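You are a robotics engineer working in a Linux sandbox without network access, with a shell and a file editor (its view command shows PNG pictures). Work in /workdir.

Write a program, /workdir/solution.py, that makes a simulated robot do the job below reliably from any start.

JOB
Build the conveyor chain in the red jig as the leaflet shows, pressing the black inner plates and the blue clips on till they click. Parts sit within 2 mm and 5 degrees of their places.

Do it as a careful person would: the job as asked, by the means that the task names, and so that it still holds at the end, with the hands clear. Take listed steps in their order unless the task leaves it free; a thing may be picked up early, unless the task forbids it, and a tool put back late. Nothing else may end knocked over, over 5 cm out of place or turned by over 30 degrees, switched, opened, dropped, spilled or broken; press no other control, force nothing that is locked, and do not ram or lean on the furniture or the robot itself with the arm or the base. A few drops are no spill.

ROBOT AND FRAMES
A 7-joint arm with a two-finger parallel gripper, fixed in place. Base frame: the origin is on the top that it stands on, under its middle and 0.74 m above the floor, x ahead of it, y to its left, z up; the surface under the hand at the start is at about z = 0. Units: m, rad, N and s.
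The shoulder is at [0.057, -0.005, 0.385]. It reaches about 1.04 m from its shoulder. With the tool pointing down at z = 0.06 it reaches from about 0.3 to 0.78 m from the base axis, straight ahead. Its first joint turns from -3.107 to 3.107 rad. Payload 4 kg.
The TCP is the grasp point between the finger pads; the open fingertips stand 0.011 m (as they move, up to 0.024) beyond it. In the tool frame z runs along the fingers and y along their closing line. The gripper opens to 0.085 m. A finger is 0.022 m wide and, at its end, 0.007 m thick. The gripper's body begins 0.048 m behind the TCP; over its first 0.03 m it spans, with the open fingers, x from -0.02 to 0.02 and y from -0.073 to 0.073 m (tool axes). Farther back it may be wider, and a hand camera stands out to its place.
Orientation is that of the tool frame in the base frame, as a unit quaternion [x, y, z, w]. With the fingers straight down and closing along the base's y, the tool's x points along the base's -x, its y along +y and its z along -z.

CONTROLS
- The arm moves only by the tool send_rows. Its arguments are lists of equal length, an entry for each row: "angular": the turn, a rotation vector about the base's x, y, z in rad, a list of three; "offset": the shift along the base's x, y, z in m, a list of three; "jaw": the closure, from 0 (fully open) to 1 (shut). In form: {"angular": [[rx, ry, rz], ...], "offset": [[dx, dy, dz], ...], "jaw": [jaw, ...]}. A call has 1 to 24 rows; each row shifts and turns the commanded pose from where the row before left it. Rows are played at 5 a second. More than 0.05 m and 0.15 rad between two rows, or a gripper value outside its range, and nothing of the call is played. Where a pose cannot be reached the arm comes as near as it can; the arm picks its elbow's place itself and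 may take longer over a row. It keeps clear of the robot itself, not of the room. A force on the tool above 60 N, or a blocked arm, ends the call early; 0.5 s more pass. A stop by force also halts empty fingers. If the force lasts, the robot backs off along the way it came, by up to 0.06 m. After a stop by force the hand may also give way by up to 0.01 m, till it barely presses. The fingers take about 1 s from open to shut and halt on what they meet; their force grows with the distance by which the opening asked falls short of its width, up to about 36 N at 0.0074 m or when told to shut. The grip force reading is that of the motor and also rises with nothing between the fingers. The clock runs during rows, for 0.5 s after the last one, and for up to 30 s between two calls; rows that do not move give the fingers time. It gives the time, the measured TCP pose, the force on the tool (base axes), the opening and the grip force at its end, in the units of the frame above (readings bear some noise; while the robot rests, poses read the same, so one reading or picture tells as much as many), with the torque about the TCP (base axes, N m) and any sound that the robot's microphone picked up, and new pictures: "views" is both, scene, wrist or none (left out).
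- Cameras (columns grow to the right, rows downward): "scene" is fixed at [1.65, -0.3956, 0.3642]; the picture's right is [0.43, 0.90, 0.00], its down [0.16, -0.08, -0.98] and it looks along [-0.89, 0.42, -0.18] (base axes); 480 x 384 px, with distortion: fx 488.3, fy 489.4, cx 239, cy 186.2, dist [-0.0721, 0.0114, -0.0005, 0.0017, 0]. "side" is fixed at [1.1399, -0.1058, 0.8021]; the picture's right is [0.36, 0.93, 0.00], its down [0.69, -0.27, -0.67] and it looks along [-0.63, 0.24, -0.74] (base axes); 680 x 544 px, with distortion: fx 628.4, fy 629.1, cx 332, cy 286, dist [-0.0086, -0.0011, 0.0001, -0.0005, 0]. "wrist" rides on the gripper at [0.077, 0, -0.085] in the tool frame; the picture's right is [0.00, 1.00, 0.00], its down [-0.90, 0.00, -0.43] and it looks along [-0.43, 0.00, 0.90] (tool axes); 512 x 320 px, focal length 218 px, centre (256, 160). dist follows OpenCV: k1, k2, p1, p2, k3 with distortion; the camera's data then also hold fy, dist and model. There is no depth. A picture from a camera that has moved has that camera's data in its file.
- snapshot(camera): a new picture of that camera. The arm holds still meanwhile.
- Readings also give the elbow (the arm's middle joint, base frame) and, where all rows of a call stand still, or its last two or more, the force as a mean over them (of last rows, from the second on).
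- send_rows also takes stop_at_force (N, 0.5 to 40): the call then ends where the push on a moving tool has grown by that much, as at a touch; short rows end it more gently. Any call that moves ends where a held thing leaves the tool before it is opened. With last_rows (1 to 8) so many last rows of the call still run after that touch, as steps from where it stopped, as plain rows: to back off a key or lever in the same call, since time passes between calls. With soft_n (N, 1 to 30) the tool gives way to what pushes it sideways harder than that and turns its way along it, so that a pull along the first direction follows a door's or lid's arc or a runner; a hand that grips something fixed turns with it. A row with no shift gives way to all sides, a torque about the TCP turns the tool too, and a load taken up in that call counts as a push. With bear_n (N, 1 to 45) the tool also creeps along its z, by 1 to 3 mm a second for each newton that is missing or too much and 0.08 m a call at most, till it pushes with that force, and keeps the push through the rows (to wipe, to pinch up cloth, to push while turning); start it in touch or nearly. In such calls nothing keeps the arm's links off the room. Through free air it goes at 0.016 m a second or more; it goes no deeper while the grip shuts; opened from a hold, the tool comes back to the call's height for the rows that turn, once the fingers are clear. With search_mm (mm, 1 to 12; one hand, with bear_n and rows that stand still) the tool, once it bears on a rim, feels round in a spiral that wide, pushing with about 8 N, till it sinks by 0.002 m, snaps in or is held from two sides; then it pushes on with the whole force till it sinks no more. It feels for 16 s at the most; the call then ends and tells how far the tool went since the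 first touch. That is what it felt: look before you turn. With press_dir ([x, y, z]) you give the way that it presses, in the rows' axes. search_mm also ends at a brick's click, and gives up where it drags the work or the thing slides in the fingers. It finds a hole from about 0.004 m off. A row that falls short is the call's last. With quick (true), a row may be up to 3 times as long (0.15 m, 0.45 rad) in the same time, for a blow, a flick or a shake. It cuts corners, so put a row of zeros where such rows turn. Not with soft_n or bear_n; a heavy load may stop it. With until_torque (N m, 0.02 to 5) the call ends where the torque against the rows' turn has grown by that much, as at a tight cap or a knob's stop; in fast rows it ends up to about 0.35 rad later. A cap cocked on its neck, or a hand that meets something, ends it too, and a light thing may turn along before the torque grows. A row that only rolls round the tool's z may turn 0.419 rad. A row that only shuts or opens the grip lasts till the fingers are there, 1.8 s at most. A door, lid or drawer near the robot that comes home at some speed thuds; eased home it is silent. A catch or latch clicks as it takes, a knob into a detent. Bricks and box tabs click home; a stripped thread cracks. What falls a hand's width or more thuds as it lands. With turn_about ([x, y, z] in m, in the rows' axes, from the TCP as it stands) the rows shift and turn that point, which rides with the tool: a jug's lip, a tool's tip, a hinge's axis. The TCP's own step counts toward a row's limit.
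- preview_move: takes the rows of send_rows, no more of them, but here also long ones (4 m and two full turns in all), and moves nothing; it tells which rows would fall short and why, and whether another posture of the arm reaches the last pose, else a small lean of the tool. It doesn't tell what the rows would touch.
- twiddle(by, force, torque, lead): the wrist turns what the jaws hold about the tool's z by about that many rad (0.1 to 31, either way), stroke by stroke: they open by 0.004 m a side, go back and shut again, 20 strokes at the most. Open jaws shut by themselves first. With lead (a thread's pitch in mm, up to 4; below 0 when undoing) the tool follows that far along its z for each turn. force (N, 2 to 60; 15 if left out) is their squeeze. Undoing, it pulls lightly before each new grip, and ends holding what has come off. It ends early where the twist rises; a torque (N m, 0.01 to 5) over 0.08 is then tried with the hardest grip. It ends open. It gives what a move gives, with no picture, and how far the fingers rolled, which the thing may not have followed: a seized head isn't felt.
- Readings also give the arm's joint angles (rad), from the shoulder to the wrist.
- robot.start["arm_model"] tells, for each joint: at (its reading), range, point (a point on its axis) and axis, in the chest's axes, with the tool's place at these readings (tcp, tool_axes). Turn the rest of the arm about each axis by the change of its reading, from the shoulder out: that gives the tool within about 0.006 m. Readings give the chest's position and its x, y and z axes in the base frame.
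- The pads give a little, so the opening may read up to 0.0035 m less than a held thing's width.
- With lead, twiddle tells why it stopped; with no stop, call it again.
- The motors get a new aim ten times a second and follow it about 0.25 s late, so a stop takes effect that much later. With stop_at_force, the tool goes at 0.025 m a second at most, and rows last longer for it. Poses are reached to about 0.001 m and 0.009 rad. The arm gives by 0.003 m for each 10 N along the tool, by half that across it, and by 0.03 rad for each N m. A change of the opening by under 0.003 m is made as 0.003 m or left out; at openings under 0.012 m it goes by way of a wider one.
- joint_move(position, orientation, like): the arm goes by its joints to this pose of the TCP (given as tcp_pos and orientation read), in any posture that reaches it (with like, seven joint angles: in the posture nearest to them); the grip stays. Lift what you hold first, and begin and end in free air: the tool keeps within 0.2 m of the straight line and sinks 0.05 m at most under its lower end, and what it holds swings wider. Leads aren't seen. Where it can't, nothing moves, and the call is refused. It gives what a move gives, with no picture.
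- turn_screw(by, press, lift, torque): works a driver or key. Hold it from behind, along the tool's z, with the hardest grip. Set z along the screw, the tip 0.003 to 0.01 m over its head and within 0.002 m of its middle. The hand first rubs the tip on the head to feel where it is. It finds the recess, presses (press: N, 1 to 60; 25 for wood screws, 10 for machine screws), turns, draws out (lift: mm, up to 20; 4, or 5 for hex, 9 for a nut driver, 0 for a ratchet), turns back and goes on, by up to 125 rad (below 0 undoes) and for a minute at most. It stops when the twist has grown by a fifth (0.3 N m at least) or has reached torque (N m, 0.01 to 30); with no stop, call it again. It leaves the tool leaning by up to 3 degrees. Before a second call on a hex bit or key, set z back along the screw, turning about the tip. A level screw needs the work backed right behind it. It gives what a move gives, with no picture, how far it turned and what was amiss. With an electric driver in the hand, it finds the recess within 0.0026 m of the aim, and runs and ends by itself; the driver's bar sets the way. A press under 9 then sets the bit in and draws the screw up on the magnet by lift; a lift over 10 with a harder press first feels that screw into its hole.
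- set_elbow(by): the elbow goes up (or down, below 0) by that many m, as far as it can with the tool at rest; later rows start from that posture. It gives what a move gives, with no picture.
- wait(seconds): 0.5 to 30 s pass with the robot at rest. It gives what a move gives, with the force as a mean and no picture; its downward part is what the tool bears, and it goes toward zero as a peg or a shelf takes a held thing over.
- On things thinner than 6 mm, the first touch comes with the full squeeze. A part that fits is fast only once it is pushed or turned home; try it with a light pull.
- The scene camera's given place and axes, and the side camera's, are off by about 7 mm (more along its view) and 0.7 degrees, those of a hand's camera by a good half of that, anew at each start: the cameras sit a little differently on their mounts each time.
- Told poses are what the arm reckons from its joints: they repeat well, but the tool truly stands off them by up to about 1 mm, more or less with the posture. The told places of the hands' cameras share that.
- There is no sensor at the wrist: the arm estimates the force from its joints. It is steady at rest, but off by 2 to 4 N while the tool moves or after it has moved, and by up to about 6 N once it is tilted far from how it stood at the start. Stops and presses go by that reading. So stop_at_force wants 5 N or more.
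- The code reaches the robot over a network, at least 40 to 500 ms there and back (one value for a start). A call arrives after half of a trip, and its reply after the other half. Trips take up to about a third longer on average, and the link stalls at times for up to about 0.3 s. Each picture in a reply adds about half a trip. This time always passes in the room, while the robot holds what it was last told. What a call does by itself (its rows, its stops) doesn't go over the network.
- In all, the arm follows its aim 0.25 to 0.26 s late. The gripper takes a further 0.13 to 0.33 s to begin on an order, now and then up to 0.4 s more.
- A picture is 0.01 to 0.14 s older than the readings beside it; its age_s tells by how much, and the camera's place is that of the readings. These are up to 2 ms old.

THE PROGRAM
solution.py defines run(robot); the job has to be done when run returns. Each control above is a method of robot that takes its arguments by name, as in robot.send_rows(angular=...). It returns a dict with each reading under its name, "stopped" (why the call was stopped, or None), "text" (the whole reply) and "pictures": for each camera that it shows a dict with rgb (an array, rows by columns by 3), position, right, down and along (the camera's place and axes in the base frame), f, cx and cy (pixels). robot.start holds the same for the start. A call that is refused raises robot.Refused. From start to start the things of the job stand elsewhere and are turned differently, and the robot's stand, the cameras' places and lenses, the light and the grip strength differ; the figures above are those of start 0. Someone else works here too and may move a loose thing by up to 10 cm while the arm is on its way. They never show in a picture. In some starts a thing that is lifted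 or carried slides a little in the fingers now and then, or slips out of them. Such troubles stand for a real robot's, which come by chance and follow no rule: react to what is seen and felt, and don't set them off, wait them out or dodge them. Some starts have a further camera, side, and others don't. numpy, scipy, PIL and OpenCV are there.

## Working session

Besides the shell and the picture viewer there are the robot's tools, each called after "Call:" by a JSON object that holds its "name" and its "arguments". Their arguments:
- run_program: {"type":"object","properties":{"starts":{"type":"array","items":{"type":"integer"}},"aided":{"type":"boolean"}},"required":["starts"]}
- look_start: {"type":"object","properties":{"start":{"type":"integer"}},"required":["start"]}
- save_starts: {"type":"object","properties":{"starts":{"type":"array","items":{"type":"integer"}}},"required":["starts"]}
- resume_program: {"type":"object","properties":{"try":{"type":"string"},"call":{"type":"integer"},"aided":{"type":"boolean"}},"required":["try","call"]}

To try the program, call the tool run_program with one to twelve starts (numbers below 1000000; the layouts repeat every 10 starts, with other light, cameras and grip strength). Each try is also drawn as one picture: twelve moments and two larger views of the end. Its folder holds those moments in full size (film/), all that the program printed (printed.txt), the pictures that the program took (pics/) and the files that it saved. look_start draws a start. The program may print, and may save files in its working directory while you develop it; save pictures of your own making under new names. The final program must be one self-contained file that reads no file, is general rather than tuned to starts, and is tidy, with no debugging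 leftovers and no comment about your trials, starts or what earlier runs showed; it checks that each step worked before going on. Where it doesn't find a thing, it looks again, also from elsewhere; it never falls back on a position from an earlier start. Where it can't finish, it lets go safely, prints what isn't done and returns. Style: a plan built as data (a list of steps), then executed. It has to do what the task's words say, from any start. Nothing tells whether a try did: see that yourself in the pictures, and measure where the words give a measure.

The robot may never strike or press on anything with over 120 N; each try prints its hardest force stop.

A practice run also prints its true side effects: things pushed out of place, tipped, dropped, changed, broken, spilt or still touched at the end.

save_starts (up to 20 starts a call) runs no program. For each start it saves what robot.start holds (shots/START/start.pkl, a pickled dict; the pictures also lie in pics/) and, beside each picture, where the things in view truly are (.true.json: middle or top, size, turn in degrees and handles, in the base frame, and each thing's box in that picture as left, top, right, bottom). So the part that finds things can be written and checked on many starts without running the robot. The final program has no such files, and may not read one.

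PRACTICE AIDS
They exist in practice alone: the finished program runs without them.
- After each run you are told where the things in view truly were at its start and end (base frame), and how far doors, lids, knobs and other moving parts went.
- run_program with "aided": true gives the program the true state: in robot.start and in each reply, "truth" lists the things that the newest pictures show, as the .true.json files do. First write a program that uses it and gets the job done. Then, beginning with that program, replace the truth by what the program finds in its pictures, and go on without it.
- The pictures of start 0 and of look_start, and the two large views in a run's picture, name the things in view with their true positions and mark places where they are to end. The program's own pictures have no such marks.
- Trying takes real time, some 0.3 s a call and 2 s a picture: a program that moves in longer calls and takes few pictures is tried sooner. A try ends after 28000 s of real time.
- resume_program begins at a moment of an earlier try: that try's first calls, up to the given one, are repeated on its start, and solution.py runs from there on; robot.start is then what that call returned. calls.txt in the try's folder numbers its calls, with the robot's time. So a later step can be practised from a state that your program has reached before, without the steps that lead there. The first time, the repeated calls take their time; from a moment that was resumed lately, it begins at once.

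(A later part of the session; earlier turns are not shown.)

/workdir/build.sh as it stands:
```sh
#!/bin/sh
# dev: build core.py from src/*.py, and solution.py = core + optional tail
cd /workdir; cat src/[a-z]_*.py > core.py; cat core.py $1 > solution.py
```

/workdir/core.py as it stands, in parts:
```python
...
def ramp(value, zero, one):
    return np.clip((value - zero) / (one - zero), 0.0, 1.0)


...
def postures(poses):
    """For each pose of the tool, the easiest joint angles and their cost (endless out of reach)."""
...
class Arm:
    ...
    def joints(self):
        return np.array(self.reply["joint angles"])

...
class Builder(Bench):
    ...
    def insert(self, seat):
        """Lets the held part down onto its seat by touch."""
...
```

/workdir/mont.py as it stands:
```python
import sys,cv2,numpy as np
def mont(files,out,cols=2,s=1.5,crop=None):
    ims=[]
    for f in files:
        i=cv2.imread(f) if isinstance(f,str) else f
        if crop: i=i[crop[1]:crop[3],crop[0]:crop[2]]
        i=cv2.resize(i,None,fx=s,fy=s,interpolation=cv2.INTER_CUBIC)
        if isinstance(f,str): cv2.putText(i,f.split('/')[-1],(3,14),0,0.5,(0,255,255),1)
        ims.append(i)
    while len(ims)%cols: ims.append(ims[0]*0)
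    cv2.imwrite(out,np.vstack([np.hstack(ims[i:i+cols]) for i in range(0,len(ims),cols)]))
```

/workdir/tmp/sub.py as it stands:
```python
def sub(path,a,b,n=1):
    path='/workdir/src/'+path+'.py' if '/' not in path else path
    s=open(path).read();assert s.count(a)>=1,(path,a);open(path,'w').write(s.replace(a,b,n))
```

```bash
cd /workdir; cat src/e_bench.py
```

```text
# ---------------------------------------------------------------------------- the bench

TABLE = Box((-2, 2), (-2, 2), (-1, 0))
LITTER = Box((-2, 2), (-2, 2), (-1, 0.043))     # the table with whatever stands on it
BENCH_REACH = (0.58, 0.4)                       # how far along and across from the jig its parts may lie
CARRY_HEIGHT = 0.068                            # of the underside of a part that is on its way


def raised(pose, z):
    return shift(z=np.maximum(z - pose[..., 2, 3], 0.0)) @ pose


class Bench:
    """What is known of the bench, and the moves through free air that build and use this knowledge."""

    def __init__(self, robot):
        self.arm = Arm(robot)
        self.mount = np.eye(4)      # the camera's true pose, from its told pose
        self.green = self.jig = self.board = None
        self.walls = [Box((-2, 2), (-2, 2), (0, 0.28))]     # until the leaflet is known: stay above it
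        self.screens = list(STAND)
        self.fixtures = []          # the boxes of the jig and of bare rails
        self.parts = []             # those that still lie about
        self.placed = []            # those in the jig
        self.held = None            # the part in the fingers, with its pose in the tool frame

    def jig_box(self, half_width=0.03):
        return Box((-0.155, 0.155), (-half_width, half_width), (0, CHAIN_TOP), self.jig)

    def board_box(self, top=BOARD_TOP):
        return Box((-BOARD_HALF, BOARD_HALF), (-BOARD_HALF, BOARD_HALF), (0, top), self.board)

    def beside_jig(self, along, across=0.0):
        return place_of(self.jig @ shift(along, across))

    def stock(self, kind):
        return [part for part in self.parts if part.kind is kind]

    def solids(self, but=None):
        """The boxes of all that stands on the table."""
        parts = [box for part in self.parts + self.placed if part is not but for box in part.boxes]
        return STAND + self.walls + [self.board_box()] + self.fixtures + parts

    def room(self, poses):
        """How far the hand and what it holds stay from everything, on a move through free air."""
        balls = list(hand_balls(self.arm.gap)) + ([self.held.balls] if self.held else [])
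        boxes = STAND + self.walls + [LITTER] + ([] if self.jig is None else [self.jig_box()])
        return clearance(poses, np.concatenate(balls), boxes)

    def route(self, goal):
        """The lowest free path to a pose, or None."""
        start = self.arm.aim
        margin = min(0.012, self.room(np.array([start, goal])).min() - 0.002)
        for z in (0.0, 0.11, 0.14, 0.18, 0.24, 0.32, 0.38):
            leave, arrive = raised(start, z), raised(goal, z)
            direct = line(leave, arrive)
            middle = direct[len(direct) // 2]
            for push in (0.0, 0.08, -0.08, 0.16):
                via = shift(push * np.cos(bearing(middle)), push * np.sin(bearing(middle))) @ middle
                path = lines([start, leave, via, arrive, goal])
                if self.room(path).min() > margin and np.isfinite(postures(path)[1]).all():
                    return path
        return None

    def go(self, poses, cost):
        """Goes to the cheapest of some poses that can be reached, and tells which it is."""
        for index in np.argsort(cost)[:min(12, np.isfinite(cost).sum())]:
            path = self.route(poses[index])
            if path is not None:
                self.arm.travel(path)
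                return index
        raise Failure("there is no free way for the hand")

    def look(self):
        """A new picture from where the hand is."""
        picture = self.arm.robot.snapshot(camera="wrist")["pictures"]["wrist"]
        view = View(picture, self.arm.pose, self.arm.gap, self.green)
        view.pose = view.told @ self.mount
        view.screen(self.screens)
        if self.green is None:
            self.green = view.green
        return view

    def look_at(self, point, distance, yaw=None, pitch=0.3, earlier=()):
        """Looks at a point, with the hand set about as asked, and not from where earlier views were taken."""
        yaw = bearing(shift(*point)) if yaw is None else yaw
        yaws, pitches = grid(yaw + np.linspace(-np.pi, np.pi, 17)[1:], pitch + np.linspace(-1.0, 0.8, 13))
        poses = shift(*point) @ hand(yaws, pitches) @ shift(*-LENS - distance * GAZE)
        cost = postures(poses)[1] + (yaws - yaw) ** 2 + 4 * (pitches - pitch) ** 2
        for view in earlier:
            cost += 8 * ramp(np.linalg.norm(carry(poses, LENS[None])[:, 0] - view.eye, axis=1), 0.14, 0.04)
        self.go(poses, np.where(self.room(poses) > 0.015, cost, np.inf))
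        return self.look()

    def look_round(self, place):
        """Pictures of a place from four sides."""
        views = []
        for yaw, pitch in ((-1.4, -0.25), (0, 0.85), (0, -0.25), (1.4, -0.25)):
            with suppress(Failure):
                views.append(self.look_at(place, 0.22, bearing(shift(*place)) + yaw, pitch, views))
                views[-1].screen(self.screens + [box for part in self.parts for box in part.boxes])
        return views

    def unwind(self):
        """If the wrist has turned inside out, turns it back, high over the jig."""
        if abs(postures(self.arm.aim)[0][4] - self.arm.joints[4]) > 2:
            high = flat(*SHOULDER[:2], bearing(self.jig)) @ shift(0.40, 0, 0.42) @ hand(0, 0.3)
            self.go(high[None], np.zeros(1))
            self.arm.swing(high)

    def sight_jig(self):
        """Rises, turns the camera outward and looks round until it has the jig."""
        arm = self.arm
        arm.move(raised(arm.aim, 0.40))
        high = flat(*SHOULDER[:2], bearing(arm.aim)) @ shift(0.40, 0, 0.42)
        arm.swing(high @ hand(0, 0.3))
        for yaw, pitch in ((0, 0.3), (0.8, 0.6), (-0.8, 0.6), (0, -0.2), (1.4, 0.5), (-1.4, 0.5)):
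            arm.move(high @ hand(yaw, pitch), rest=2)
            jig = find_jig(self.look())
            if jig is not None:
                view = self.look_at(place_of(jig), 0.43)
                jig = find_jig(view)
            if jig is not None:
                self.jig = jig @ turn("z", np.pi * (np.cos(yaw_of(jig) - bearing(jig)) < 0))
                return view
        raise Failure("the jig is not to be seen")

    def calibrate_camera(self):
        """Looks closely at the empty jig from several sides, to learn its pose and the camera's."""
        self.walls = [Box((-1, 1), across, (0, 0.28), self.jig) for across in ((0.19, 1), (-1, -0.19))]
        views, fits = [], []
        for yaw, pitch in ((1.57, 0.45), (1.57, -0.15), (0, 0.1), (-1.57, -0.15), (-1.57, 0.45)):
            view = self.look_at(place_of(self.jig), 0.2, yaw_of(self.jig) + yaw, pitch)
            view.pose = view.told
            fit = fit_empty_jig(view, self.jig)
            if fit is not None:
                views.append(view)
                fits.append(fit)
        if len(views) < 3:
            raise Failure("the jig could not be measured")
        self.jig, self.mount = calibrate(views, fits, np.r_[JIG_EDGES, POCKET_EDGES][::4, :3])

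    def survey(self):
        """Finds the jig, the leaflet, the board and the parts."""
        views = [self.sight_jig()] + [self.look_at(self.beside_jig(along), 0.43) for along in (0.27, -0.27)]
        self.calibrate_camera()
        for view in views:
            view.pose = view.told @ self.mount
        elsewhere = [(0, 0.15), (0, -0.15), (0.4, 0), (-0.4, 0)]
        while (card := find_card(views, self.jig)) is None or (board := find_board(views)) is None:
            if not elsewhere:
                raise Failure("the leaflet or the board with the plates is not to be seen")
            views.append(self.look_at(self.beside_jig(*elsewhere.pop()), 0.48))
        leaflet = Box((-0.22, 0.22), (-0.005, 0.31), (-0.2, 0.005), card @ CARD_SLOPE)
        self.board = board
        self.walls = [leaflet, Box((-1, 1), (0.22, 1), (0, 0.6), card)]
        self.screens = STAND + [leaflet]
        self.fixtures = [Box(*extent, self.jig) for extent in JIG_SOLIDS]
        for view in views:
            view.screen(self.screens)
            self.take_stock(view, PIN_LINK)

    def on_bench(self, points):
        near_jig = (np.abs(carry(inv(self.jig), points)[:, :2]) < BENCH_REACH).all(1)
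        return near_jig & (self.jig_box().distance(points) > 0.005)

    def on_board(self, points):
        return self.board_box(top=0.1).distance(points) == 0

    def on_table(self, points):
        return self.on_bench(points) & ~self.on_board(points)

    def take_stock(self, view, wanted):
        """Enters the parts that a picture shows, and strikes out those that have gone from their places."""
        loose = LOOSE_KINDS if wanted in LOOSE_KINDS else BOARD_KINDS
        found = [f for kind in loose for f in find_parts(view, kind, 0.0, "table", self.on_table)]
        found += [f for kind in BOARD_KINDS for f in find_parts(view, kind, RAIL_TOP, "ground", self.on_board)]
        seen = []
        for _, part in sorted(found, key=lambda f: -f[0]):
            if not any(other.box.hides(view.eye, view.eye + 2 * (part.centre - view.eye)) for other in seen):
                seen.append(part)

        def still_there(part):
            score, sight = match([view], part.kind.surroundings("ground"), part.pose)
            replaced = any(apart(part.pose, new.pose) < 0.02 for new in seen)
            return not replaced and (score > 0.15 or sight < 0.9)

        self.parts = [part for part in self.parts if still_there(part)] + seen
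        return seen

    def track_down(self, kind, place, likely=()):
        """Looks all round a place for a part that may lie anyhow. Gives the part, or None."""
        for _ in range(2):
            views = self.look_round(place)
            found = find_fallen(views, kind, shift(*place[:2]), (0.13, 0.13), self.solids(), likely) if views else []
            score, part = next((entry for entry in found if not self.is_placed(entry[1])), (0.0, None))
            self.note("fallen", kind=kind.name, place=place, pose=None if part is None else part.pose, score=score, views=views, solids=self.solids(), likely=likely)
            if score < 0.28 or np.linalg.norm(part.centre - place) < 0.08:
                break
            place = part.centre
        return part if score > 0.42 else None

    def is_placed(self, part):
        return any(np.linalg.norm(part.centre - other.centre) < 0.0035 for other in self.placed)

    def search(self, kind, last_place=None):
        """Looks over the bench, from one place after another, until it knows of a part of a kind."""
        places = [] if last_place is None else [last_place]
        places += [place_of(self.board)] * (kind in BOARD_KINDS)
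        places += [self.beside_jig(along, across) for along in (0, 0.2, -0.2, 0.38, -0.38) for across in (-0.1, 0.1)]
        views = []
        while places and not self.stock(kind):
            with suppress(Failure):
                views.append(self.look_at(places.pop(0), 0.28))
                board = find_board(views[-1:])
                self.board = self.board if board is None else board
                self.take_stock(views[-1], kind)
        if views and not self.stock(kind):
            for view in views:
                view.screen(self.screens + [part.box for part in self.parts] + [self.jig_box()])
            places = [part.centre for _, part in find_fallen(views, kind, self.jig, BENCH_REACH, self.solids())[:3]]
            places += [self.beside_jig(along) for along in (-0.08, 0.08)]
        while places and not self.stock(kind):
            self.parts += filter(None, [self.track_down(kind, places.pop(0))])
        if not self.stock(kind):
            raise Failure(f"no {kind.name} is to be seen")
```

```bash
cd /workdir; cat src/f_builder.py; cat tail_dev.py tail_drop.py; cat tmp/tr.sh
```

```text
# ---------------------------------------------------------------------------- the work

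Grasp = namedtuple("Grasp", "cost part grip hold direct")     # hold: the tool's pose in the part's frame
PITCHES = np.arange(-0.8, 0.95, 0.1)
TOUCH = 8.0


def holds_of(grip):
    """The poses of the tool in a part's frame that make a grip, by yaw and by pitch."""
    yaws = np.arange(0, 2 * np.pi, np.pi / 12) if grip.closing is None else grip.closing + np.array([0, np.pi])
    pad = 0.008
    centre = shift(grip.x, 0, grip.tips + pad * np.cos(PITCHES) + 0.011 * np.abs(np.sin(PITCHES)))
    return centre @ hand(yaws[:, None], PITCHES) @ shift(z=pad - fingertip(grip.width))


def hover(tool):
    """The pose from which the tool comes down along its own axis."""
    return tool @ shift(z=0.058 / np.minimum(tool[..., 2, 2], -0.5))


def opening_for(grip):
    return min(grip.width + 0.018, OPEN)


def is_seated(part, seated):
    miss = part.centre - seated.centre
    askew = part.kind is not ROLLER and abs(wrap(yaw_of(part.pose) - yaw_of(seated.pose), np.pi)) > 0.06
    return part.level and not askew and np.hypot(*miss[:2]) < 0.0025 and abs(miss[2]) < 0.003


class Builder(Bench):
    """The actions that make up the steps of the plan."""

    def __init__(self, robot):
        super().__init__(robot)
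        self.grip = None
        self.astray = None      # the place near which the part in work was lost
        self.misses = []        # poses of the tool that failed to get it

    def note(self, tag, **values):
        pass

    # ------------------------------------------------------------------------ taking a part

    def seats(self, kind, along):
        """The poses, all alike, that a part may have in its place in the jig."""
        yaws = np.arange(0, 2 * np.pi, np.pi / 12 if kind is ROLLER else np.pi)
        return self.jig @ flat(along, 0, yaws, kind.seat)

    def work_cost(self, tools, gap):
        """What it costs to work at these poses of the tool, over the jig."""
        body = hand_balls(gap)[1]
        room = clearance(tools, body, STAND + self.walls)
        free = (room > 0.012) & (clearance(tools, body, self.solids()) > 0.003)
        return postures(tools)[1] + np.where(free, 3 * ramp(room, 0.08, 0.012), np.inf)

    def grip_cost(self, part, grip):
        """The poses of the tool that make a grip on a part as it lies, and what each costs."""
        fingers, body = hand_balls(opening_for(grip))
        fingers = np.r_[fingers, hand_balls(grip.width)[0][::4]]
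        solids = [box for box in self.solids(but=part) if box.distance(part.centre) < 0.35]
        solids += [part.boxes[1 if grip.x > 0 else 2]] if grip.x else []      # a link's other post
        near = [box for box in solids if box.distance(part.centre) < 0.15]
        tools = part.pose @ holds_of(grip)
        for _ in range(2):
            tools = shift(z=np.maximum(-clearance(tools, fingers, near + [TABLE]), 0)) @ tools
        above = hover(tools)
        track = np.stack([tools, (2 * tools + above) / 3, (tools + 2 * above) / 3, above, shift(z=0.012) @ tools])
        beside = [box for box in near if box.top > part.balls[:, 2].min()] + STAND
        room = np.minimum(clearance(track, fingers, beside), clearance(track, body, solids + [TABLE]) - 0.006).min(0)
        bite = fingertip(grip.width) - place_of(inv(tools) @ part.pose @ shift(grip.x, 0, part.kind.high))[..., 2]
        cost = grip.cost + postures(tools)[1] + postures(above)[1] / 2 + 3 * np.arccos(-0.999 * tools[..., 2, 2]) ** 2
        cost += 5 * ramp(room, 0.012, 0.002) + 20 * ramp(room, 0.002, 0.0) + 8 * ramp(bite, 0.002, -0.003)
        cost += 0.1 * np.abs(heading(tools) - heading(self.arm.aim))
        for miss in self.misses:
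            cost += 10 * (np.abs(tools[..., :3, 1] @ miss[:3, 1]) * (tools[..., :3, 2] @ miss[:3, 2]) > 0.96)
        return tools, np.where((room > -0.0005) & (bite > -0.003) & (tools[..., 2, 2] < -0.55), cost, np.inf)

    def plan_grasp(self, part, along):
        """The best way to take a part: if possible so that it can go straight into the jig."""
        grasps = []
        for grip in part.kind.grips:
            tools, cost = self.grip_cost(part, grip)
            seating = self.work_cost(self.seats(part.kind, along)[:, None] @ holds_of(grip)[0], grip.width).min(0)
            direct = np.isfinite(seating) & (np.abs(PITCHES - 0.05) < 0.7) & (part.level and not grip.x)
            cost += np.where(direct, seating + 4 * ramp(PITCHES, -0.35, -0.65), 8.0 if part.kind in LOOSE_KINDS else 25.0)
            best = np.unravel_index(cost.argmin(), cost.shape)
            grasps.append(Grasp(cost[best], part, grip, inv(part.pose) @ tools[best], direct[best[1]]))
        return min(grasps, key=lambda grasp: grasp.cost)

    def look_again(self, part):
        """The part as it shows from above its place; None if it is not there."""
        view, kind = self.look(), part.kind
        self.parts.remove(part)
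        near = [new for new in self.take_stock(view, kind) if apart(new.pose, part.pose) < 0.02]
        if not near and (new := confirm(view, part, (0.002, 0.002, 0.001, 0, 0, 0.06), 0.4)):
            near.append(new)
            self.parts.append(new)
        for new in near:
            twist = yaw_of(new.pose) - yaw_of(part.pose)
            left = 0.0 if kind is ROLLER else wrap(twist, np.pi)
            if new.kind is kind and apart(new.pose, part.pose) < 0.006 and abs(left) < 0.2:
                new.pose = new.pose @ turn("z", left - twist)
                return new
        return None

    def approach(self, kind, along, fallen):
        """Brings the open fingers over a part (the fallen one, if there is one); gives the grasp."""
        seat, last_place = self.jig @ shift(along), None
        self.unwind()
        for _ in range(6):
            self.search(kind, last_place)
            grasp = min((self.plan_grasp(part, along) for part in self.stock(kind)),
                        key=lambda grasp: grasp.cost + 8 * apart(grasp.part.pose, seat) - 100 * (grasp.part is fallen))
            if not np.isfinite(grasp.cost):
                self.parts = [part for part in self.parts if part.kind is not kind]
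                raise Failure(f"no {kind.name} lies where the fingers can take it")
            self.arm.opening = opening_for(grasp.grip)
            self.go(hover(grasp.part.pose @ grasp.hold)[None], np.zeros(1))
            if not grasp.part.level:
                return grasp
            part, last_place = self.look_again(grasp.part), grasp.part.centre
            if part is None and grasp.part is fallen:
                self.parts.append(fallen)
                return grasp
            others = [box for other in self.parts if other is not part for box in other.boxes] + STAND
            if part and clearance(part.pose @ grasp.hold, hand_balls(self.arm.gap)[0], others) > -0.001:
                return grasp._replace(part=part)
        raise Failure(f"the {kind.name} is not where it was seen")

    def pick(self, kind, along, fallen):
        """Takes a part and lifts it. Tells whether it is held so that it can go into the jig."""
        arm = self.arm
        _, part, self.grip, hold, direct = self.approach(kind, along, fallen)
        tool = part.pose @ hold
        self.parts.remove(part)
        self.astray = part.centre
        self.misses.append(tool)
        if abs(part.pose[2, 3] - RAIL_TOP) < 0.002 and self.on_board(part.centre):
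            self.fixtures.append(Box(*RAIL, part.pose))
        arm.move(tool @ shift(z=-0.045), rest=2)
        if arm.feel(tool, TOUCH) and arm.pose[2, 3] > tool[2, 3] + 0.003:
            raise Failure(f"the fingers met something over the {kind.name}")
        in_hand = inv(arm.pose) @ part.pose
        arm.set_fingers(0.0)
        if abs(arm.gap + 0.0002 - self.grip.width) > 0.0013:
            raise Failure(f"the fingers did not close on the {kind.name}")
        in_hand[1, 3] = inv(hold)[1, 3]
        self.held, self.astray, self.misses = Part(kind, in_hand), None, []
        self.lift(max(CARRY_HEIGHT + 0.002 - part.balls[:, 2].min(), 0.025))
        return direct

    def lift(self, height):
        """Rises a little, then on straight up or, near an obstacle, back along the tool's axis."""
        arm = self.arm
        clear = shift(z=0.012) @ arm.aim
        ends = np.array([shift(z=height) @ arm.aim, clear @ shift(z=(height - 0.012) / clear[2, 2])])
        room = clearance(ends, np.concatenate(hand_balls(arm.gap)), STAND + self.walls)
        end = ends[0 if room[0] > min(room[1], 0.012) else 1]
        arm.follow(np.concatenate([line(arm.aim, clear, 0.004), line(clear, end, 0.015)]))

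    def withdraw(self):
        """Rises until the fingers are above all that stands on the table."""
        self.lift(max(CARRY_HEIGHT + 0.025 - self.arm.aim[2, 3], 0.04))

    def slipped(self):
        return abs(self.arm.gap - self.grip.width) > 0.004

    def check_grip(self):
        if self.slipped():
            raise Failure(f"the {self.held.kind.name} has slipped out of the fingers")

    # ------------------------------------------------------------------------ setting a part down

    def let_go(self):
        self.arm.set_fingers(self.arm.gap + 0.009)
        self.held = None
        self.withdraw()

    def put_aside(self):
        """Stands the held part on a free spot beside the jig, where it is easy to take again."""
        arm, held = self.arm, self.held
        along, across, yaw = grid(np.arange(-0.2, 0.21, 0.04), (-0.14, -0.11, -0.085, 0.085, 0.11, 0.14),
                                  np.arange(0, 2 * np.pi, np.pi / 4))
        places = self.jig @ flat(along, across, yaw)
        tools = places @ inv(held.pose)
        room = np.minimum(clearance(tools, np.concatenate(hand_balls(arm.gap + 0.009)), self.solids()),
                          clearance(places, np.array([(x, 0, 0.01, 0.015) for x in (-0.04, 0, 0.04)]), self.solids()))
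        regrasp = postures(places @ hand(LENGTHWISE * np.array([[1], [-1]]), 0.0))[1].min(0)
        cost = postures(tools)[1] + regrasp + 4 * ramp(room, 0.04, 0.01) + 3 * apart(tools, arm.aim)
        index = self.go(shift(z=CARRY_HEIGHT) @ tools, np.where(room > 0.008, cost, np.inf))
        self.check_grip()
        arm.feel(shift(z=-0.008) @ tools[index], TOUCH)
        self.check_grip()
        self.let_go()
        self.parts.append(Part(held.kind, places[index]))

    def take_aim(self, along):
        """Holds the part beside its place and measures it and the jig in one picture. Gives its seat."""
        held = self.held
        seats = self.seats(held.kind, along)
        x, y = grid((-0.04, 0.0, 0.04), (-0.065, 0.065))
        aside = carry(turn("z", yaw_of(self.jig)), np.c_[x, y, np.full(len(x), CARRY_HEIGHT - held.kind.seat)])
        tools = seats @ inv(held.pose)
        poses = shift(*aside.T) @ tools[:, None]
        eyes, centres = carry(poses, LENS[None])[..., 0, :], place_of(poses @ held.pose)
        behind = eyes + (centres - eyes) * eyes[..., 2:] / (eyes - centres)[..., 2:]
        clutter = np.min([box.distance(behind) for box in self.solids()], axis=0)
        far_side = y * place_of(inv(self.jig) @ self.arm.aim)[1] < 0
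        cost = self.work_cost(tools, self.arm.gap) + 0.3 * np.abs(heading(tools) - heading(self.arm.aim))
        cost = (cost[:, None] + self.work_cost(poses, self.arm.gap) + 2 * ramp(clutter, 0.04, 0.0)
                + 20 * tools[:, :3, 0] @ aside.T + 3 * far_side)
        index = self.go(poses.reshape(-1, 4, 4), cost.ravel()) // len(aside)
        self.check_grip()
        view = self.look()
        view.screen([], margin=0.002)
        part = confirm(view, Part(held.kind, view.tool @ held.pose), (0.0015, 0.0015, 0.0006, 0.015, 0.015, 0.02), 0.2)
        self.note("inhand", view=view, prior=view.tool @ held.pose, pose=part.pose if part else view.tool @ held.pose, kind=held.kind.name)
        if part is None:
            raise Failure(f"the {held.kind.name} cannot be made out in the fingers")
        held.pose = inv(view.tool) @ part.pose
        view.screen(self.screens + [part.box, self.jig_box(half_width=0.0125)])
        jig, _ = fit_edges([view], JIG_EDGES, self.jig, (0.0005, 0.0005, 0.0005, 0, 0, 0.002), (1.5, 1, 1))
        return jig @ inv(self.jig) @ seats[index]

    def insert(self, seat):
        """Lets the held part down onto its seat by touch."""
        arm, kind = self.arm, self.held.kind
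        tool = seat @ inv(self.held.pose)

        def height():
            self.check_grip()
            return arm.pose[2, 3] - tool[2, 3]

        over = shift(z=CARRY_HEIGHT - kind.seat) @ tool
        arm.follow(np.concatenate([line(arm.aim, over, 0.02), line(over, shift(z=0.058 - kind.seat) @ tool)]), rest=2)
        for force in (TOUCH, 1.5 * TOUCH):
            if height() > 0.0015:
                arm.feel(shift(z=-0.004) @ tool, force)
                self.note("touch" if force == TOUCH else "touch2", miss=offset(inv(seat) @ arm.pose @ self.held.pose))
        if height() > kind.play:
            arm.feel_round(TOUCH, 0.003)
            self.note("search", miss=offset(inv(seat) @ arm.pose @ self.held.pose), text=arm.reply["text"].split("\n")[-1][:200])
        if height() > kind.play + 0.0005:
            raise Failure(f"the {kind.name} does not go down onto its seat")

    def in_place(self, view, seated):
        """Whether a picture shows a part on its seat."""
        part = confirm(view, seated, (0.001, 0.001, 0.001, 0, 0, 0.02), 0.38)
        pose, share = fit_edges([view], seated.kind.edges, seated.pose, (0.001, 0.001, 0.001, 0, 0, 0.02)); self.note("placed", view=view, d=offset(inv(seated.pose) @ pose), share=share, colour=match([view], seated.kind.pattern[:1], pose), ok=part is not None)
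        return part is not None and is_seated(part, seated)

    # ------------------------------------------------------------------------ the steps

    def fit(self, kind, along):
        """Puts a part in its place in the jig. One that went astray is looked for first."""
        seated, fallen = Part(kind, self.seats(kind, along)[0]), None
        if self.astray is not None:
            fallen, self.astray = self.track_down(kind, self.astray, [seated.pose]), None
            if fallen and is_seated(fallen, seated):
                self.placed.append(seated)
                return
            self.parts += filter(None, [fallen])
        self.arm.snaps = 0
        for _ in range(4):
            if self.held is None and not self.pick(kind, along, fallen):
                self.put_aside()
        if self.held is None:
            raise Failure(f"the {kind.name} cannot be held so that it fits the jig")
        self.insert(self.take_aim(along))
        self.astray = seated.centre
        self.let_go()
        if not self.in_place(self.look(), seated):
            raise Failure(f"the {kind.name} is not seen in its place")
        self.astray = None
        self.placed.append(seated)

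    def press(self, kind, along):
        """Presses on the middle of a plate with the shut fingers, ever harder, until it snaps home."""
        arm = self.arm
        yaws = np.arange(0, 2 * np.pi, np.pi / 4)
        tools = self.jig @ shift(along, 0, kind.seat + kind.high + fingertip(0.0)) @ hand(yaws, 0.0)
        cost = self.work_cost(tools, 0.0) + np.linalg.norm(tools[:, :3, 0] - arm.aim[:3, 0], axis=1)
        tool = tools[self.go(shift(z=CARRY_HEIGHT - kind.seat) @ tools, cost)]
        arm.set_fingers(0.0)
        arm.feel(shift(z=-0.005) @ tool, TOUCH)
        self.note("press touch", miss=offset(inv(tool) @ arm.pose))
        for _ in range(10):
            snapped = arm.snaps > 0
            arm.send(np.array([shift(z=-0.0035) @ arm.aim] * 2))
            if arm.reply.get("heard"): self.note("press", force=arm.reply["ft_force"], miss=offset(inv(tool) @ arm.pose)[:3], heard=arm.reply.get("heard"))
            if snapped or arm.reply["stopped"] or arm.reply["ft_force"][2] > 49 or arm.pose[2, 3] < tool[2, 3] - 0.005:
                break
        self.withdraw()
        if not arm.snaps:
            raise Failure(f"the {kind.name} did not snap")

    def recover(self, keep_hold):
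        """Gets the hand back into free air after a failure, and notes where a part was lost."""
        arm = self.arm
        if self.held is not None and self.slipped():
            self.astray, self.held = place_of(arm.pose @ self.held.pose) * (1, 1, 0), None
        if self.held is None and arm.gap > 0.003 and arm.opening < arm.gap:
            arm.set_fingers(arm.gap + 0.009)
        if arm.aim[2, 3] < CARRY_HEIGHT + 0.015:
            self.withdraw()
        if self.held is not None and not keep_hold:
            self.put_aside()
            self.astray = self.parts.pop().centre
        if self.held is None:
            arm.opening = OPEN


# ---------------------------------------------------------------------------- the plan

Step = namedtuple("Step", "text action arguments")


def steps(kind, places, *actions):
    return [Step(f"{action.__name__} the {kind.name} at {place:+d} mm", action, (kind, place / 1000))
            for place in places for action in actions]


PLAN = [
    Step("survey the bench", Builder.survey, ()),
    *steps(PIN_LINK, (-50, 50), Builder.fit),
    *steps(BUSH_LINK, (-100, 0, 100), Builder.fit),
    *steps(ROLLER, (-125, -75, -25, 25, 75, 125), Builder.fit),
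    *steps(INNER_PLATE, (-100, 0, 100), Builder.fit, Builder.press),
    *steps(OUTER_PLATE, (-50, 50), Builder.fit),
    *steps(CLIP, (-50, 50), Builder.fit, Builder.press),
]
ATTEMPTS = 8


def carry_out(builder, step):
    """Does a step, if need be in several attempts. Tells whether it is done."""
    for attempt in range(1, ATTEMPTS + 1):
        try:
            step.action(builder, *step.arguments)
            return True
        except Failure as failure:
            print(f"{step.text}, attempt {attempt}: {failure}")
            with suppress(Failure):
                builder.recover(keep_hold=attempt % 2 == 1)
    return False


def run(robot):
    builder = Builder(robot)
    for number, step in enumerate(PLAN):
        if not carry_out(builder, step):
            print("Not done: " + "; ".join(step.text for step in PLAN[number:]))
            break
    with suppress(Failure):
        builder.go(raised(builder.arm.aim, 0.2)[None], np.zeros(1))


# ---- dev tail
__import__('sys').path.insert(0,'/workdir')
import devlog
run=devlog.instrument(globals())


# ---- dev tail
__import__('sys').path.insert(0,'/workdir')
import devlog
run=devlog.instrument(globals(),drops=0.25)
#!/bin/sh
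# short trace: only failures, fallen and non-direct grasps
for d in "$@"; do echo "== $d $(tail -1 $d/trace.txt | cut -c1-60)"; grep -E '##|!!|fallen|direct 0|Error|File|ok=False' $d/trace.txt | sed 's/ q=.*//; s/kind=//; s/fit the //; s/attempt //' | cut -c1-${W:-150}; done
```

View /workdir/start0/pics/000_side.png

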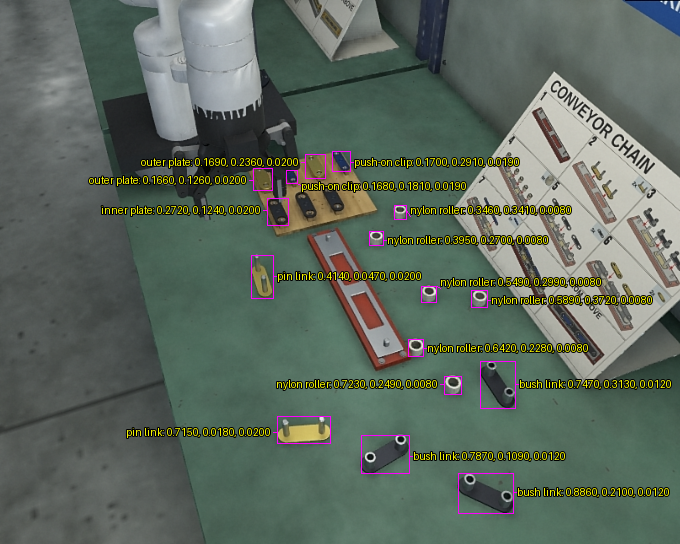

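```bash
cd /workdir; cat devlog.py; cat dev.py; ls runs | tail -30; ls tmp
```

```text
"dev only: wraps the robot and logs every call"
import pickle,time,numpy as np,cv2
class Logged:
    def __init__(s,robot):
        s._r=robot;s.start=robot.start;s.Refused=robot.Refused;s.arm=None;s.t0=time.time();s.log=[];s._add('start',{},robot.start)
    def _add(s,name,kw,r):
        d={k:v for k,v in r.items() if k!='pictures'}
        if r.get('pictures') and 'wrist' in r['pictures']:
            p=dict(r['pictures']['wrist']);p['png']=cv2.imencode('.png',p.pop('rgb'))[1];d['wrist']=p
        s.log.append(dict(name=name,kw=kw,reply=d,aim=None if s.arm is None else s.arm.aim.copy(),clock=time.time()-s.t0))
    def __getattr__(s,name):
        f=getattr(s._r,name)
        def g(*a,**kw):
            r=f(*a,**kw);s._add(name,kw,r);return r
        return g
    def note(s,**kw): s.log.append(dict(name='note',**kw))
    def save(s):
        pickle.dump(s.log,open('log.pkl','wb'));print('real time %.0f s, calls %d'%(time.time()-s.t0,len(s.log)))
def read(path):
    log=pickle.load(open(path+'/log.pkl','rb'))
    for e in log:
        p=e.get('reply',{}).get('wrist')
        if p: p['rgb']=cv2.imdecode(p['png'],1)
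    return log
def instrument(G,drops=0):
    "wraps run(): logs calls and notes to log.pkl, and a text trace to trace.txt"
    import traceback
    plain=G['run'];B=G['Builder'];init=B.__init__
    def fmt(v):
        if isinstance(v,np.ndarray) and v.ndim==1 and len(v) in(3,6): return str((v*1000).round(1).tolist())
        if isinstance(v,np.ndarray) and v.ndim==2: return '.'
        if isinstance(v,(float,np.floating)): return '%.2f'%v
        if isinstance(v,tuple): return '('+','.join(fmt(x) for x in v)+')'
        return str(v)
    def run(robot):
        robot=Logged(robot);T=open('trace.txt','w')
        def say(s,txt): T.write('%3d %5.0f %s\n'%(sum('reply' in e for e in robot.log)-1,s.arm.reply['t'],txt));T.flush()
        def ini(s,r): init(s,r);robot.arm=s.arm;robot.b=s
        def note(s,tag,**kw):
            v=kw.pop('view',None);kw.pop('views',None);so=kw.pop('solids',None)
            if 'prior' in kw: kw['d']=G['offset'](np.linalg.inv(kw['prior'])@kw['pose'])
            robot.note(tag=tag,jig=s.jig,mount=s.mount,solids=so and [(w.half,w.into) for w in so],**kw)
            if tag=='fallen':
                robot.log[-1]['placed']=[p.centre for p in s.placed];robot.log[-1]['known']=[(p.kind.name,p.pose) for p in s.parts];kw.pop('likely')
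                if kw['pose'] is not None: kw['at']=(np.linalg.inv(s.jig)@kw['pose'])[:3,3];kw['tilt']=np.degrees(np.arccos(min(1,kw['pose'][2,2])))
                kw['place']=(np.linalg.inv(s.jig)@np.r_[kw['place'],1])[:3]
            say(s,'   '+tag+' '+' '.join(k+'='+fmt(x) for k,x in kw.items() if k not in('prior','pose')))
        B.__init__=ini;B.note=note
        def wrap(name,after=None):
            f=getattr(B,name)
            def g(s,*a,**kw):
                try: r=f(s,*a,**kw)
                except G['Failure'] as e: say(s,' !! %s: %s'%(name,e));raise
                if after: say(s,' '+after(s,r))
                return r
            setattr(B,name,g)
        q=lambda s:'q=%s ideal=%s'%(np.round(s.arm.reply['joint angles'],1).tolist(),G['postures'](s.arm.aim)[0].round(1).tolist())
        def st(s,r):
            robot.note(tag='survey',jig=s.jig,mount=s.mount,board=s.board,walls=[(w.half,w.into) for w in s.walls],parts=[(p.kind.name,p.pose) for p in s.parts])
            return 'survey '+' '.join(k.name[:4]+str(sum(p.kind is k for p in s.parts)) for k in G['LOOSE_KINDS']+G['BOARD_KINDS'])
        wrap('survey',st);G['PLAN'][0]=G['PLAN'][0]._replace(action=B.survey)
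        wrap('approach',lambda s,g:'grasp at %s cost %.1f grip %d pitch %.1f direct %d %s'%(g.part.pose[:3,3].round(3).tolist(),g.cost,g.part.kind.grips.index(g.grip),np.arcsin(g.hold[2,0]),g.direct,q(s)))
        wrap('put_aside',lambda s,r:'put aside');wrap('recover')
        co=G['carry_out']
        def carry_out(b,step,**kw):
            robot.step=step;say(b,step.text);return co(b,step,**kw)
        G['carry_out']=carry_out
        if drops:
            A=G['Arm'];fo=A.follow;rng=np.random.default_rng(int(time.time()*1000)%2**31)
            def follow(a,poses,**kw):
                b=robot.b
                if b.held is not None and not b.slipped() and len(poses)>2 and rng.random()<drops*min(1,len(poses)/10):
                    n=rng.integers(2,min(len(poses),20)+1)
                    if (poses[n-1]@b.held.pose)[2,3]>.04:
                        rows=a.rows(poses[:n]);j=float(G['ramp'](a.gap+.012,G['OPEN'],0))
                        for k in (-1,-2): rows['jaw'][k]=j
                        a.reply=robot.send_rows(**rows);a.aim=poses[n-1];a.set_fingers(a.gap+.006);a.set_fingers(0)
                        raise G['Failure']('DROP injected')
                return fo(a,poses,**kw)
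            A.follow=follow
        import builtins
        def pr(*a): say(robot.b,' ## '+' '.join(map(str,a)));builtins.print(' '.join(map(str,a))[:160])
        G['print']=pr
        try: plain(robot)
        except Exception: traceback.print_exc(file=T);traceback.print_exc(limit=-2)
        finally: T.close();robot.save()
    return run
import sys,time,glob;sys.path.insert(0,'/workdir')
from core import *
from devlog import read
from mont import mont
np.set_printoptions(precision=3,suppress=True,linewidth=200)
def views_of(d):
    log=read(d);V=[];g=None;last=None
    for e in log:
        if 'reply' not in e: continue
        r=e['reply']
        if 'tcp_pos' in r: last=r
        if 'wrist' in r and e['name']!='start':
            T=shift(*last['tcp_pos']);T[:3,:3]=Rotation.from_quat(last['orientation']).as_matrix()
            v=View(r['wrist'],T,last['finger_gap'],g);v.screen(STAND);v.rgb=r['wrist']['rgb'];v.truth=r.get('truth');v.aim=e['aim'];V.append(v)
            if g is None: g=v.green
    return V
def dots(v,im,pose,P,col,s=1,r=0):
    for p in v.pixels(carry(inv(v.pose)@pose,P[:,:3])): cv2.circle(im,tuple(np.int32(np.clip((p+.5)*s-.5,-99,9999).round()).tolist()),r,col,-1)
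def bgr(v,s=1): return cv2.resize(v.rgb[...,::-1].copy(),None,fx=s,fy=s,interpolation=cv2.INTER_CUBIC)
NAME={'pin link':PIN_LINK,'bush link':BUSH_LINK,'nylon roller':ROLLER,'inner plate':INNER_PLATE,'outer plate':OUTER_PLATE,'push-on clip':CLIP}
class Run:
    "a logged run: .calls (with replies), .notes, .b (Builder as after the survey), .view(call)"
    def __init__(s,d):
        log=read(d);s.calls=[];s.notes=[];s.d=d
        for e in log:
            if 'reply' in e: s.calls.append(e)
            else: e['call']=len(s.calls)-1;s.notes.append(e)
        class R: start=s.calls[0]['reply']
        b=s.b=Builder(R);sv=[n for n in s.notes if n['tag']=='survey']
        s.pics=[i for i,e in enumerate(s.calls) if 'wrist' in e['reply'] and i]
        b.green=None;b.green=s.view(s.pics[0]).green
        if sv:
            n=sv[0];b.jig,b.mount,b.board=n['jig'],n['mount'],n['board'];b.walls=[]
            for h,i in n['walls']: w=Box((0,1),(0,1),(0,1));w.half,w.into=h,i;b.walls.append(w)
            b.screens=STAND+b.walls[:1];b.parts=[Part(KIND[k],p) for k,p in n['parts']]
    def state(s,i):
        while 'tcp_pos' not in s.calls[i]['reply']: i-=1
        s.b.arm.reply=s.calls[i]['reply'];s.b.arm.aim=s.b.arm.pose;return s.b.arm.pose
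    def view(s,i):
        while 'wrist' not in s.calls[i]['reply']: i+=1
        r=s.calls[i]['reply'];b=s.b;T=s.state(i)
        v=View(r['wrist'],T,b.arm.gap,b.green);v.pose=v.told@b.mount;v.screen(b.screens);v.rgb=r['wrist']['rgb'];v.truth=r.get('truth');v.call=i
        return v
KIND={k.name:k for k in LOOSE_KINDS+BOARD_KINDS}
def true_pose(t):
    k=NAME[t['name']];return flat(*t['centre'][:2],np.radians(t['yaw']),t['centre'][2]-k.high/2)
def label(im,t): cv2.putText(im,str(t),(3,14),0,.5,(0,255,255));return im
def fk(q):
    q=np.asarray(q,float).T
    return shift(*SHOULDER)@turn('z',q[0])@turn('y',q[1])@shift(z=UPPER_ARM)@turn('z',-q[2])@turn('y',q[3])@shift(z=FOREARM)@turn('z',-q[4])@turn('y',q[5])@turn('z',-q[6])@shift(z=WRIST_TO_TCP)@turn('z',np.pi)
def boxes_of(L):
    out=[]
    for h,i in L:
        w=Box((0,1),(0,1),(0,1));w.half,w.into=h,i;out.append(w)
    return out
def load_fall(path='tmp/fall.pkl'):
    import pickle
    D=pickle.load(open(path,'rb'))
    for e in D:
        for v in e['views']: v.colours={k:np.float32(c) for k,c in v.colours.items()}
    return D
002_start8
003_start0
004_start0
005_start0
006_start0
007_start8
008_start15
008_start20
008_start21
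008_start22
008_start23
008_start24
008_start26
008_start27
008_start29
008_start5
009_start0
010_start0
010_start1
010_start2
010_start3
010_start4
010_start5
010_start6
010_start7
010_start8
010_start9
011_start5
011_start8
a.png
b.png
bush.png
c.png
cal.pkl
calls.py
clip.png
col.py
det.py
fall.pkl
fall.py
fall2.py
hand.pkl
hand.py
hand2.py
inner.png
jig.pkl
joints.py
mkset.py
o.txt
outer.png
peg.png
pin.png
roller.png
s0.png
s1.png
s2.png
src_ctx3
stats.py
sub.py
t1.py
t2.py
t3.py
t4.py
t5.py
t6.py
tr.sh
w.png
```

```bash
cd /workdir; cat tmp/sub.py; cat > tmp/p.py <<'E'
import sys;sys.path.insert(0,'/workdir/tmp')
from sub import sub
sub('e_bench',"""        cost = postures(poses)[1] + (yaws - yaw) ** 2 + 4 * (pitches - pitch) ** 2
""","""        joints, cost = postures(poses)
        cost += (yaws - yaw) ** 2 + 4 * (pitches - pitch) ** 2
        cost += 6 * ramp(joints[:, 5], 0.4, 0.0) + 6 * ramp(joints[:, 0], 1.3, 1.7)
""")
E
python3 tmp/p.py; ./build.sh tail_dev.py; python3 -c "import core"
```

```text
def sub(path,a,b,n=1):
    path='/workdir/src/'+path+'.py' if '/' not in path else path
    s=open(path).read();assert s.count(a)>=1,(path,a);open(path,'w').write(s.replace(a,b,n))
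```

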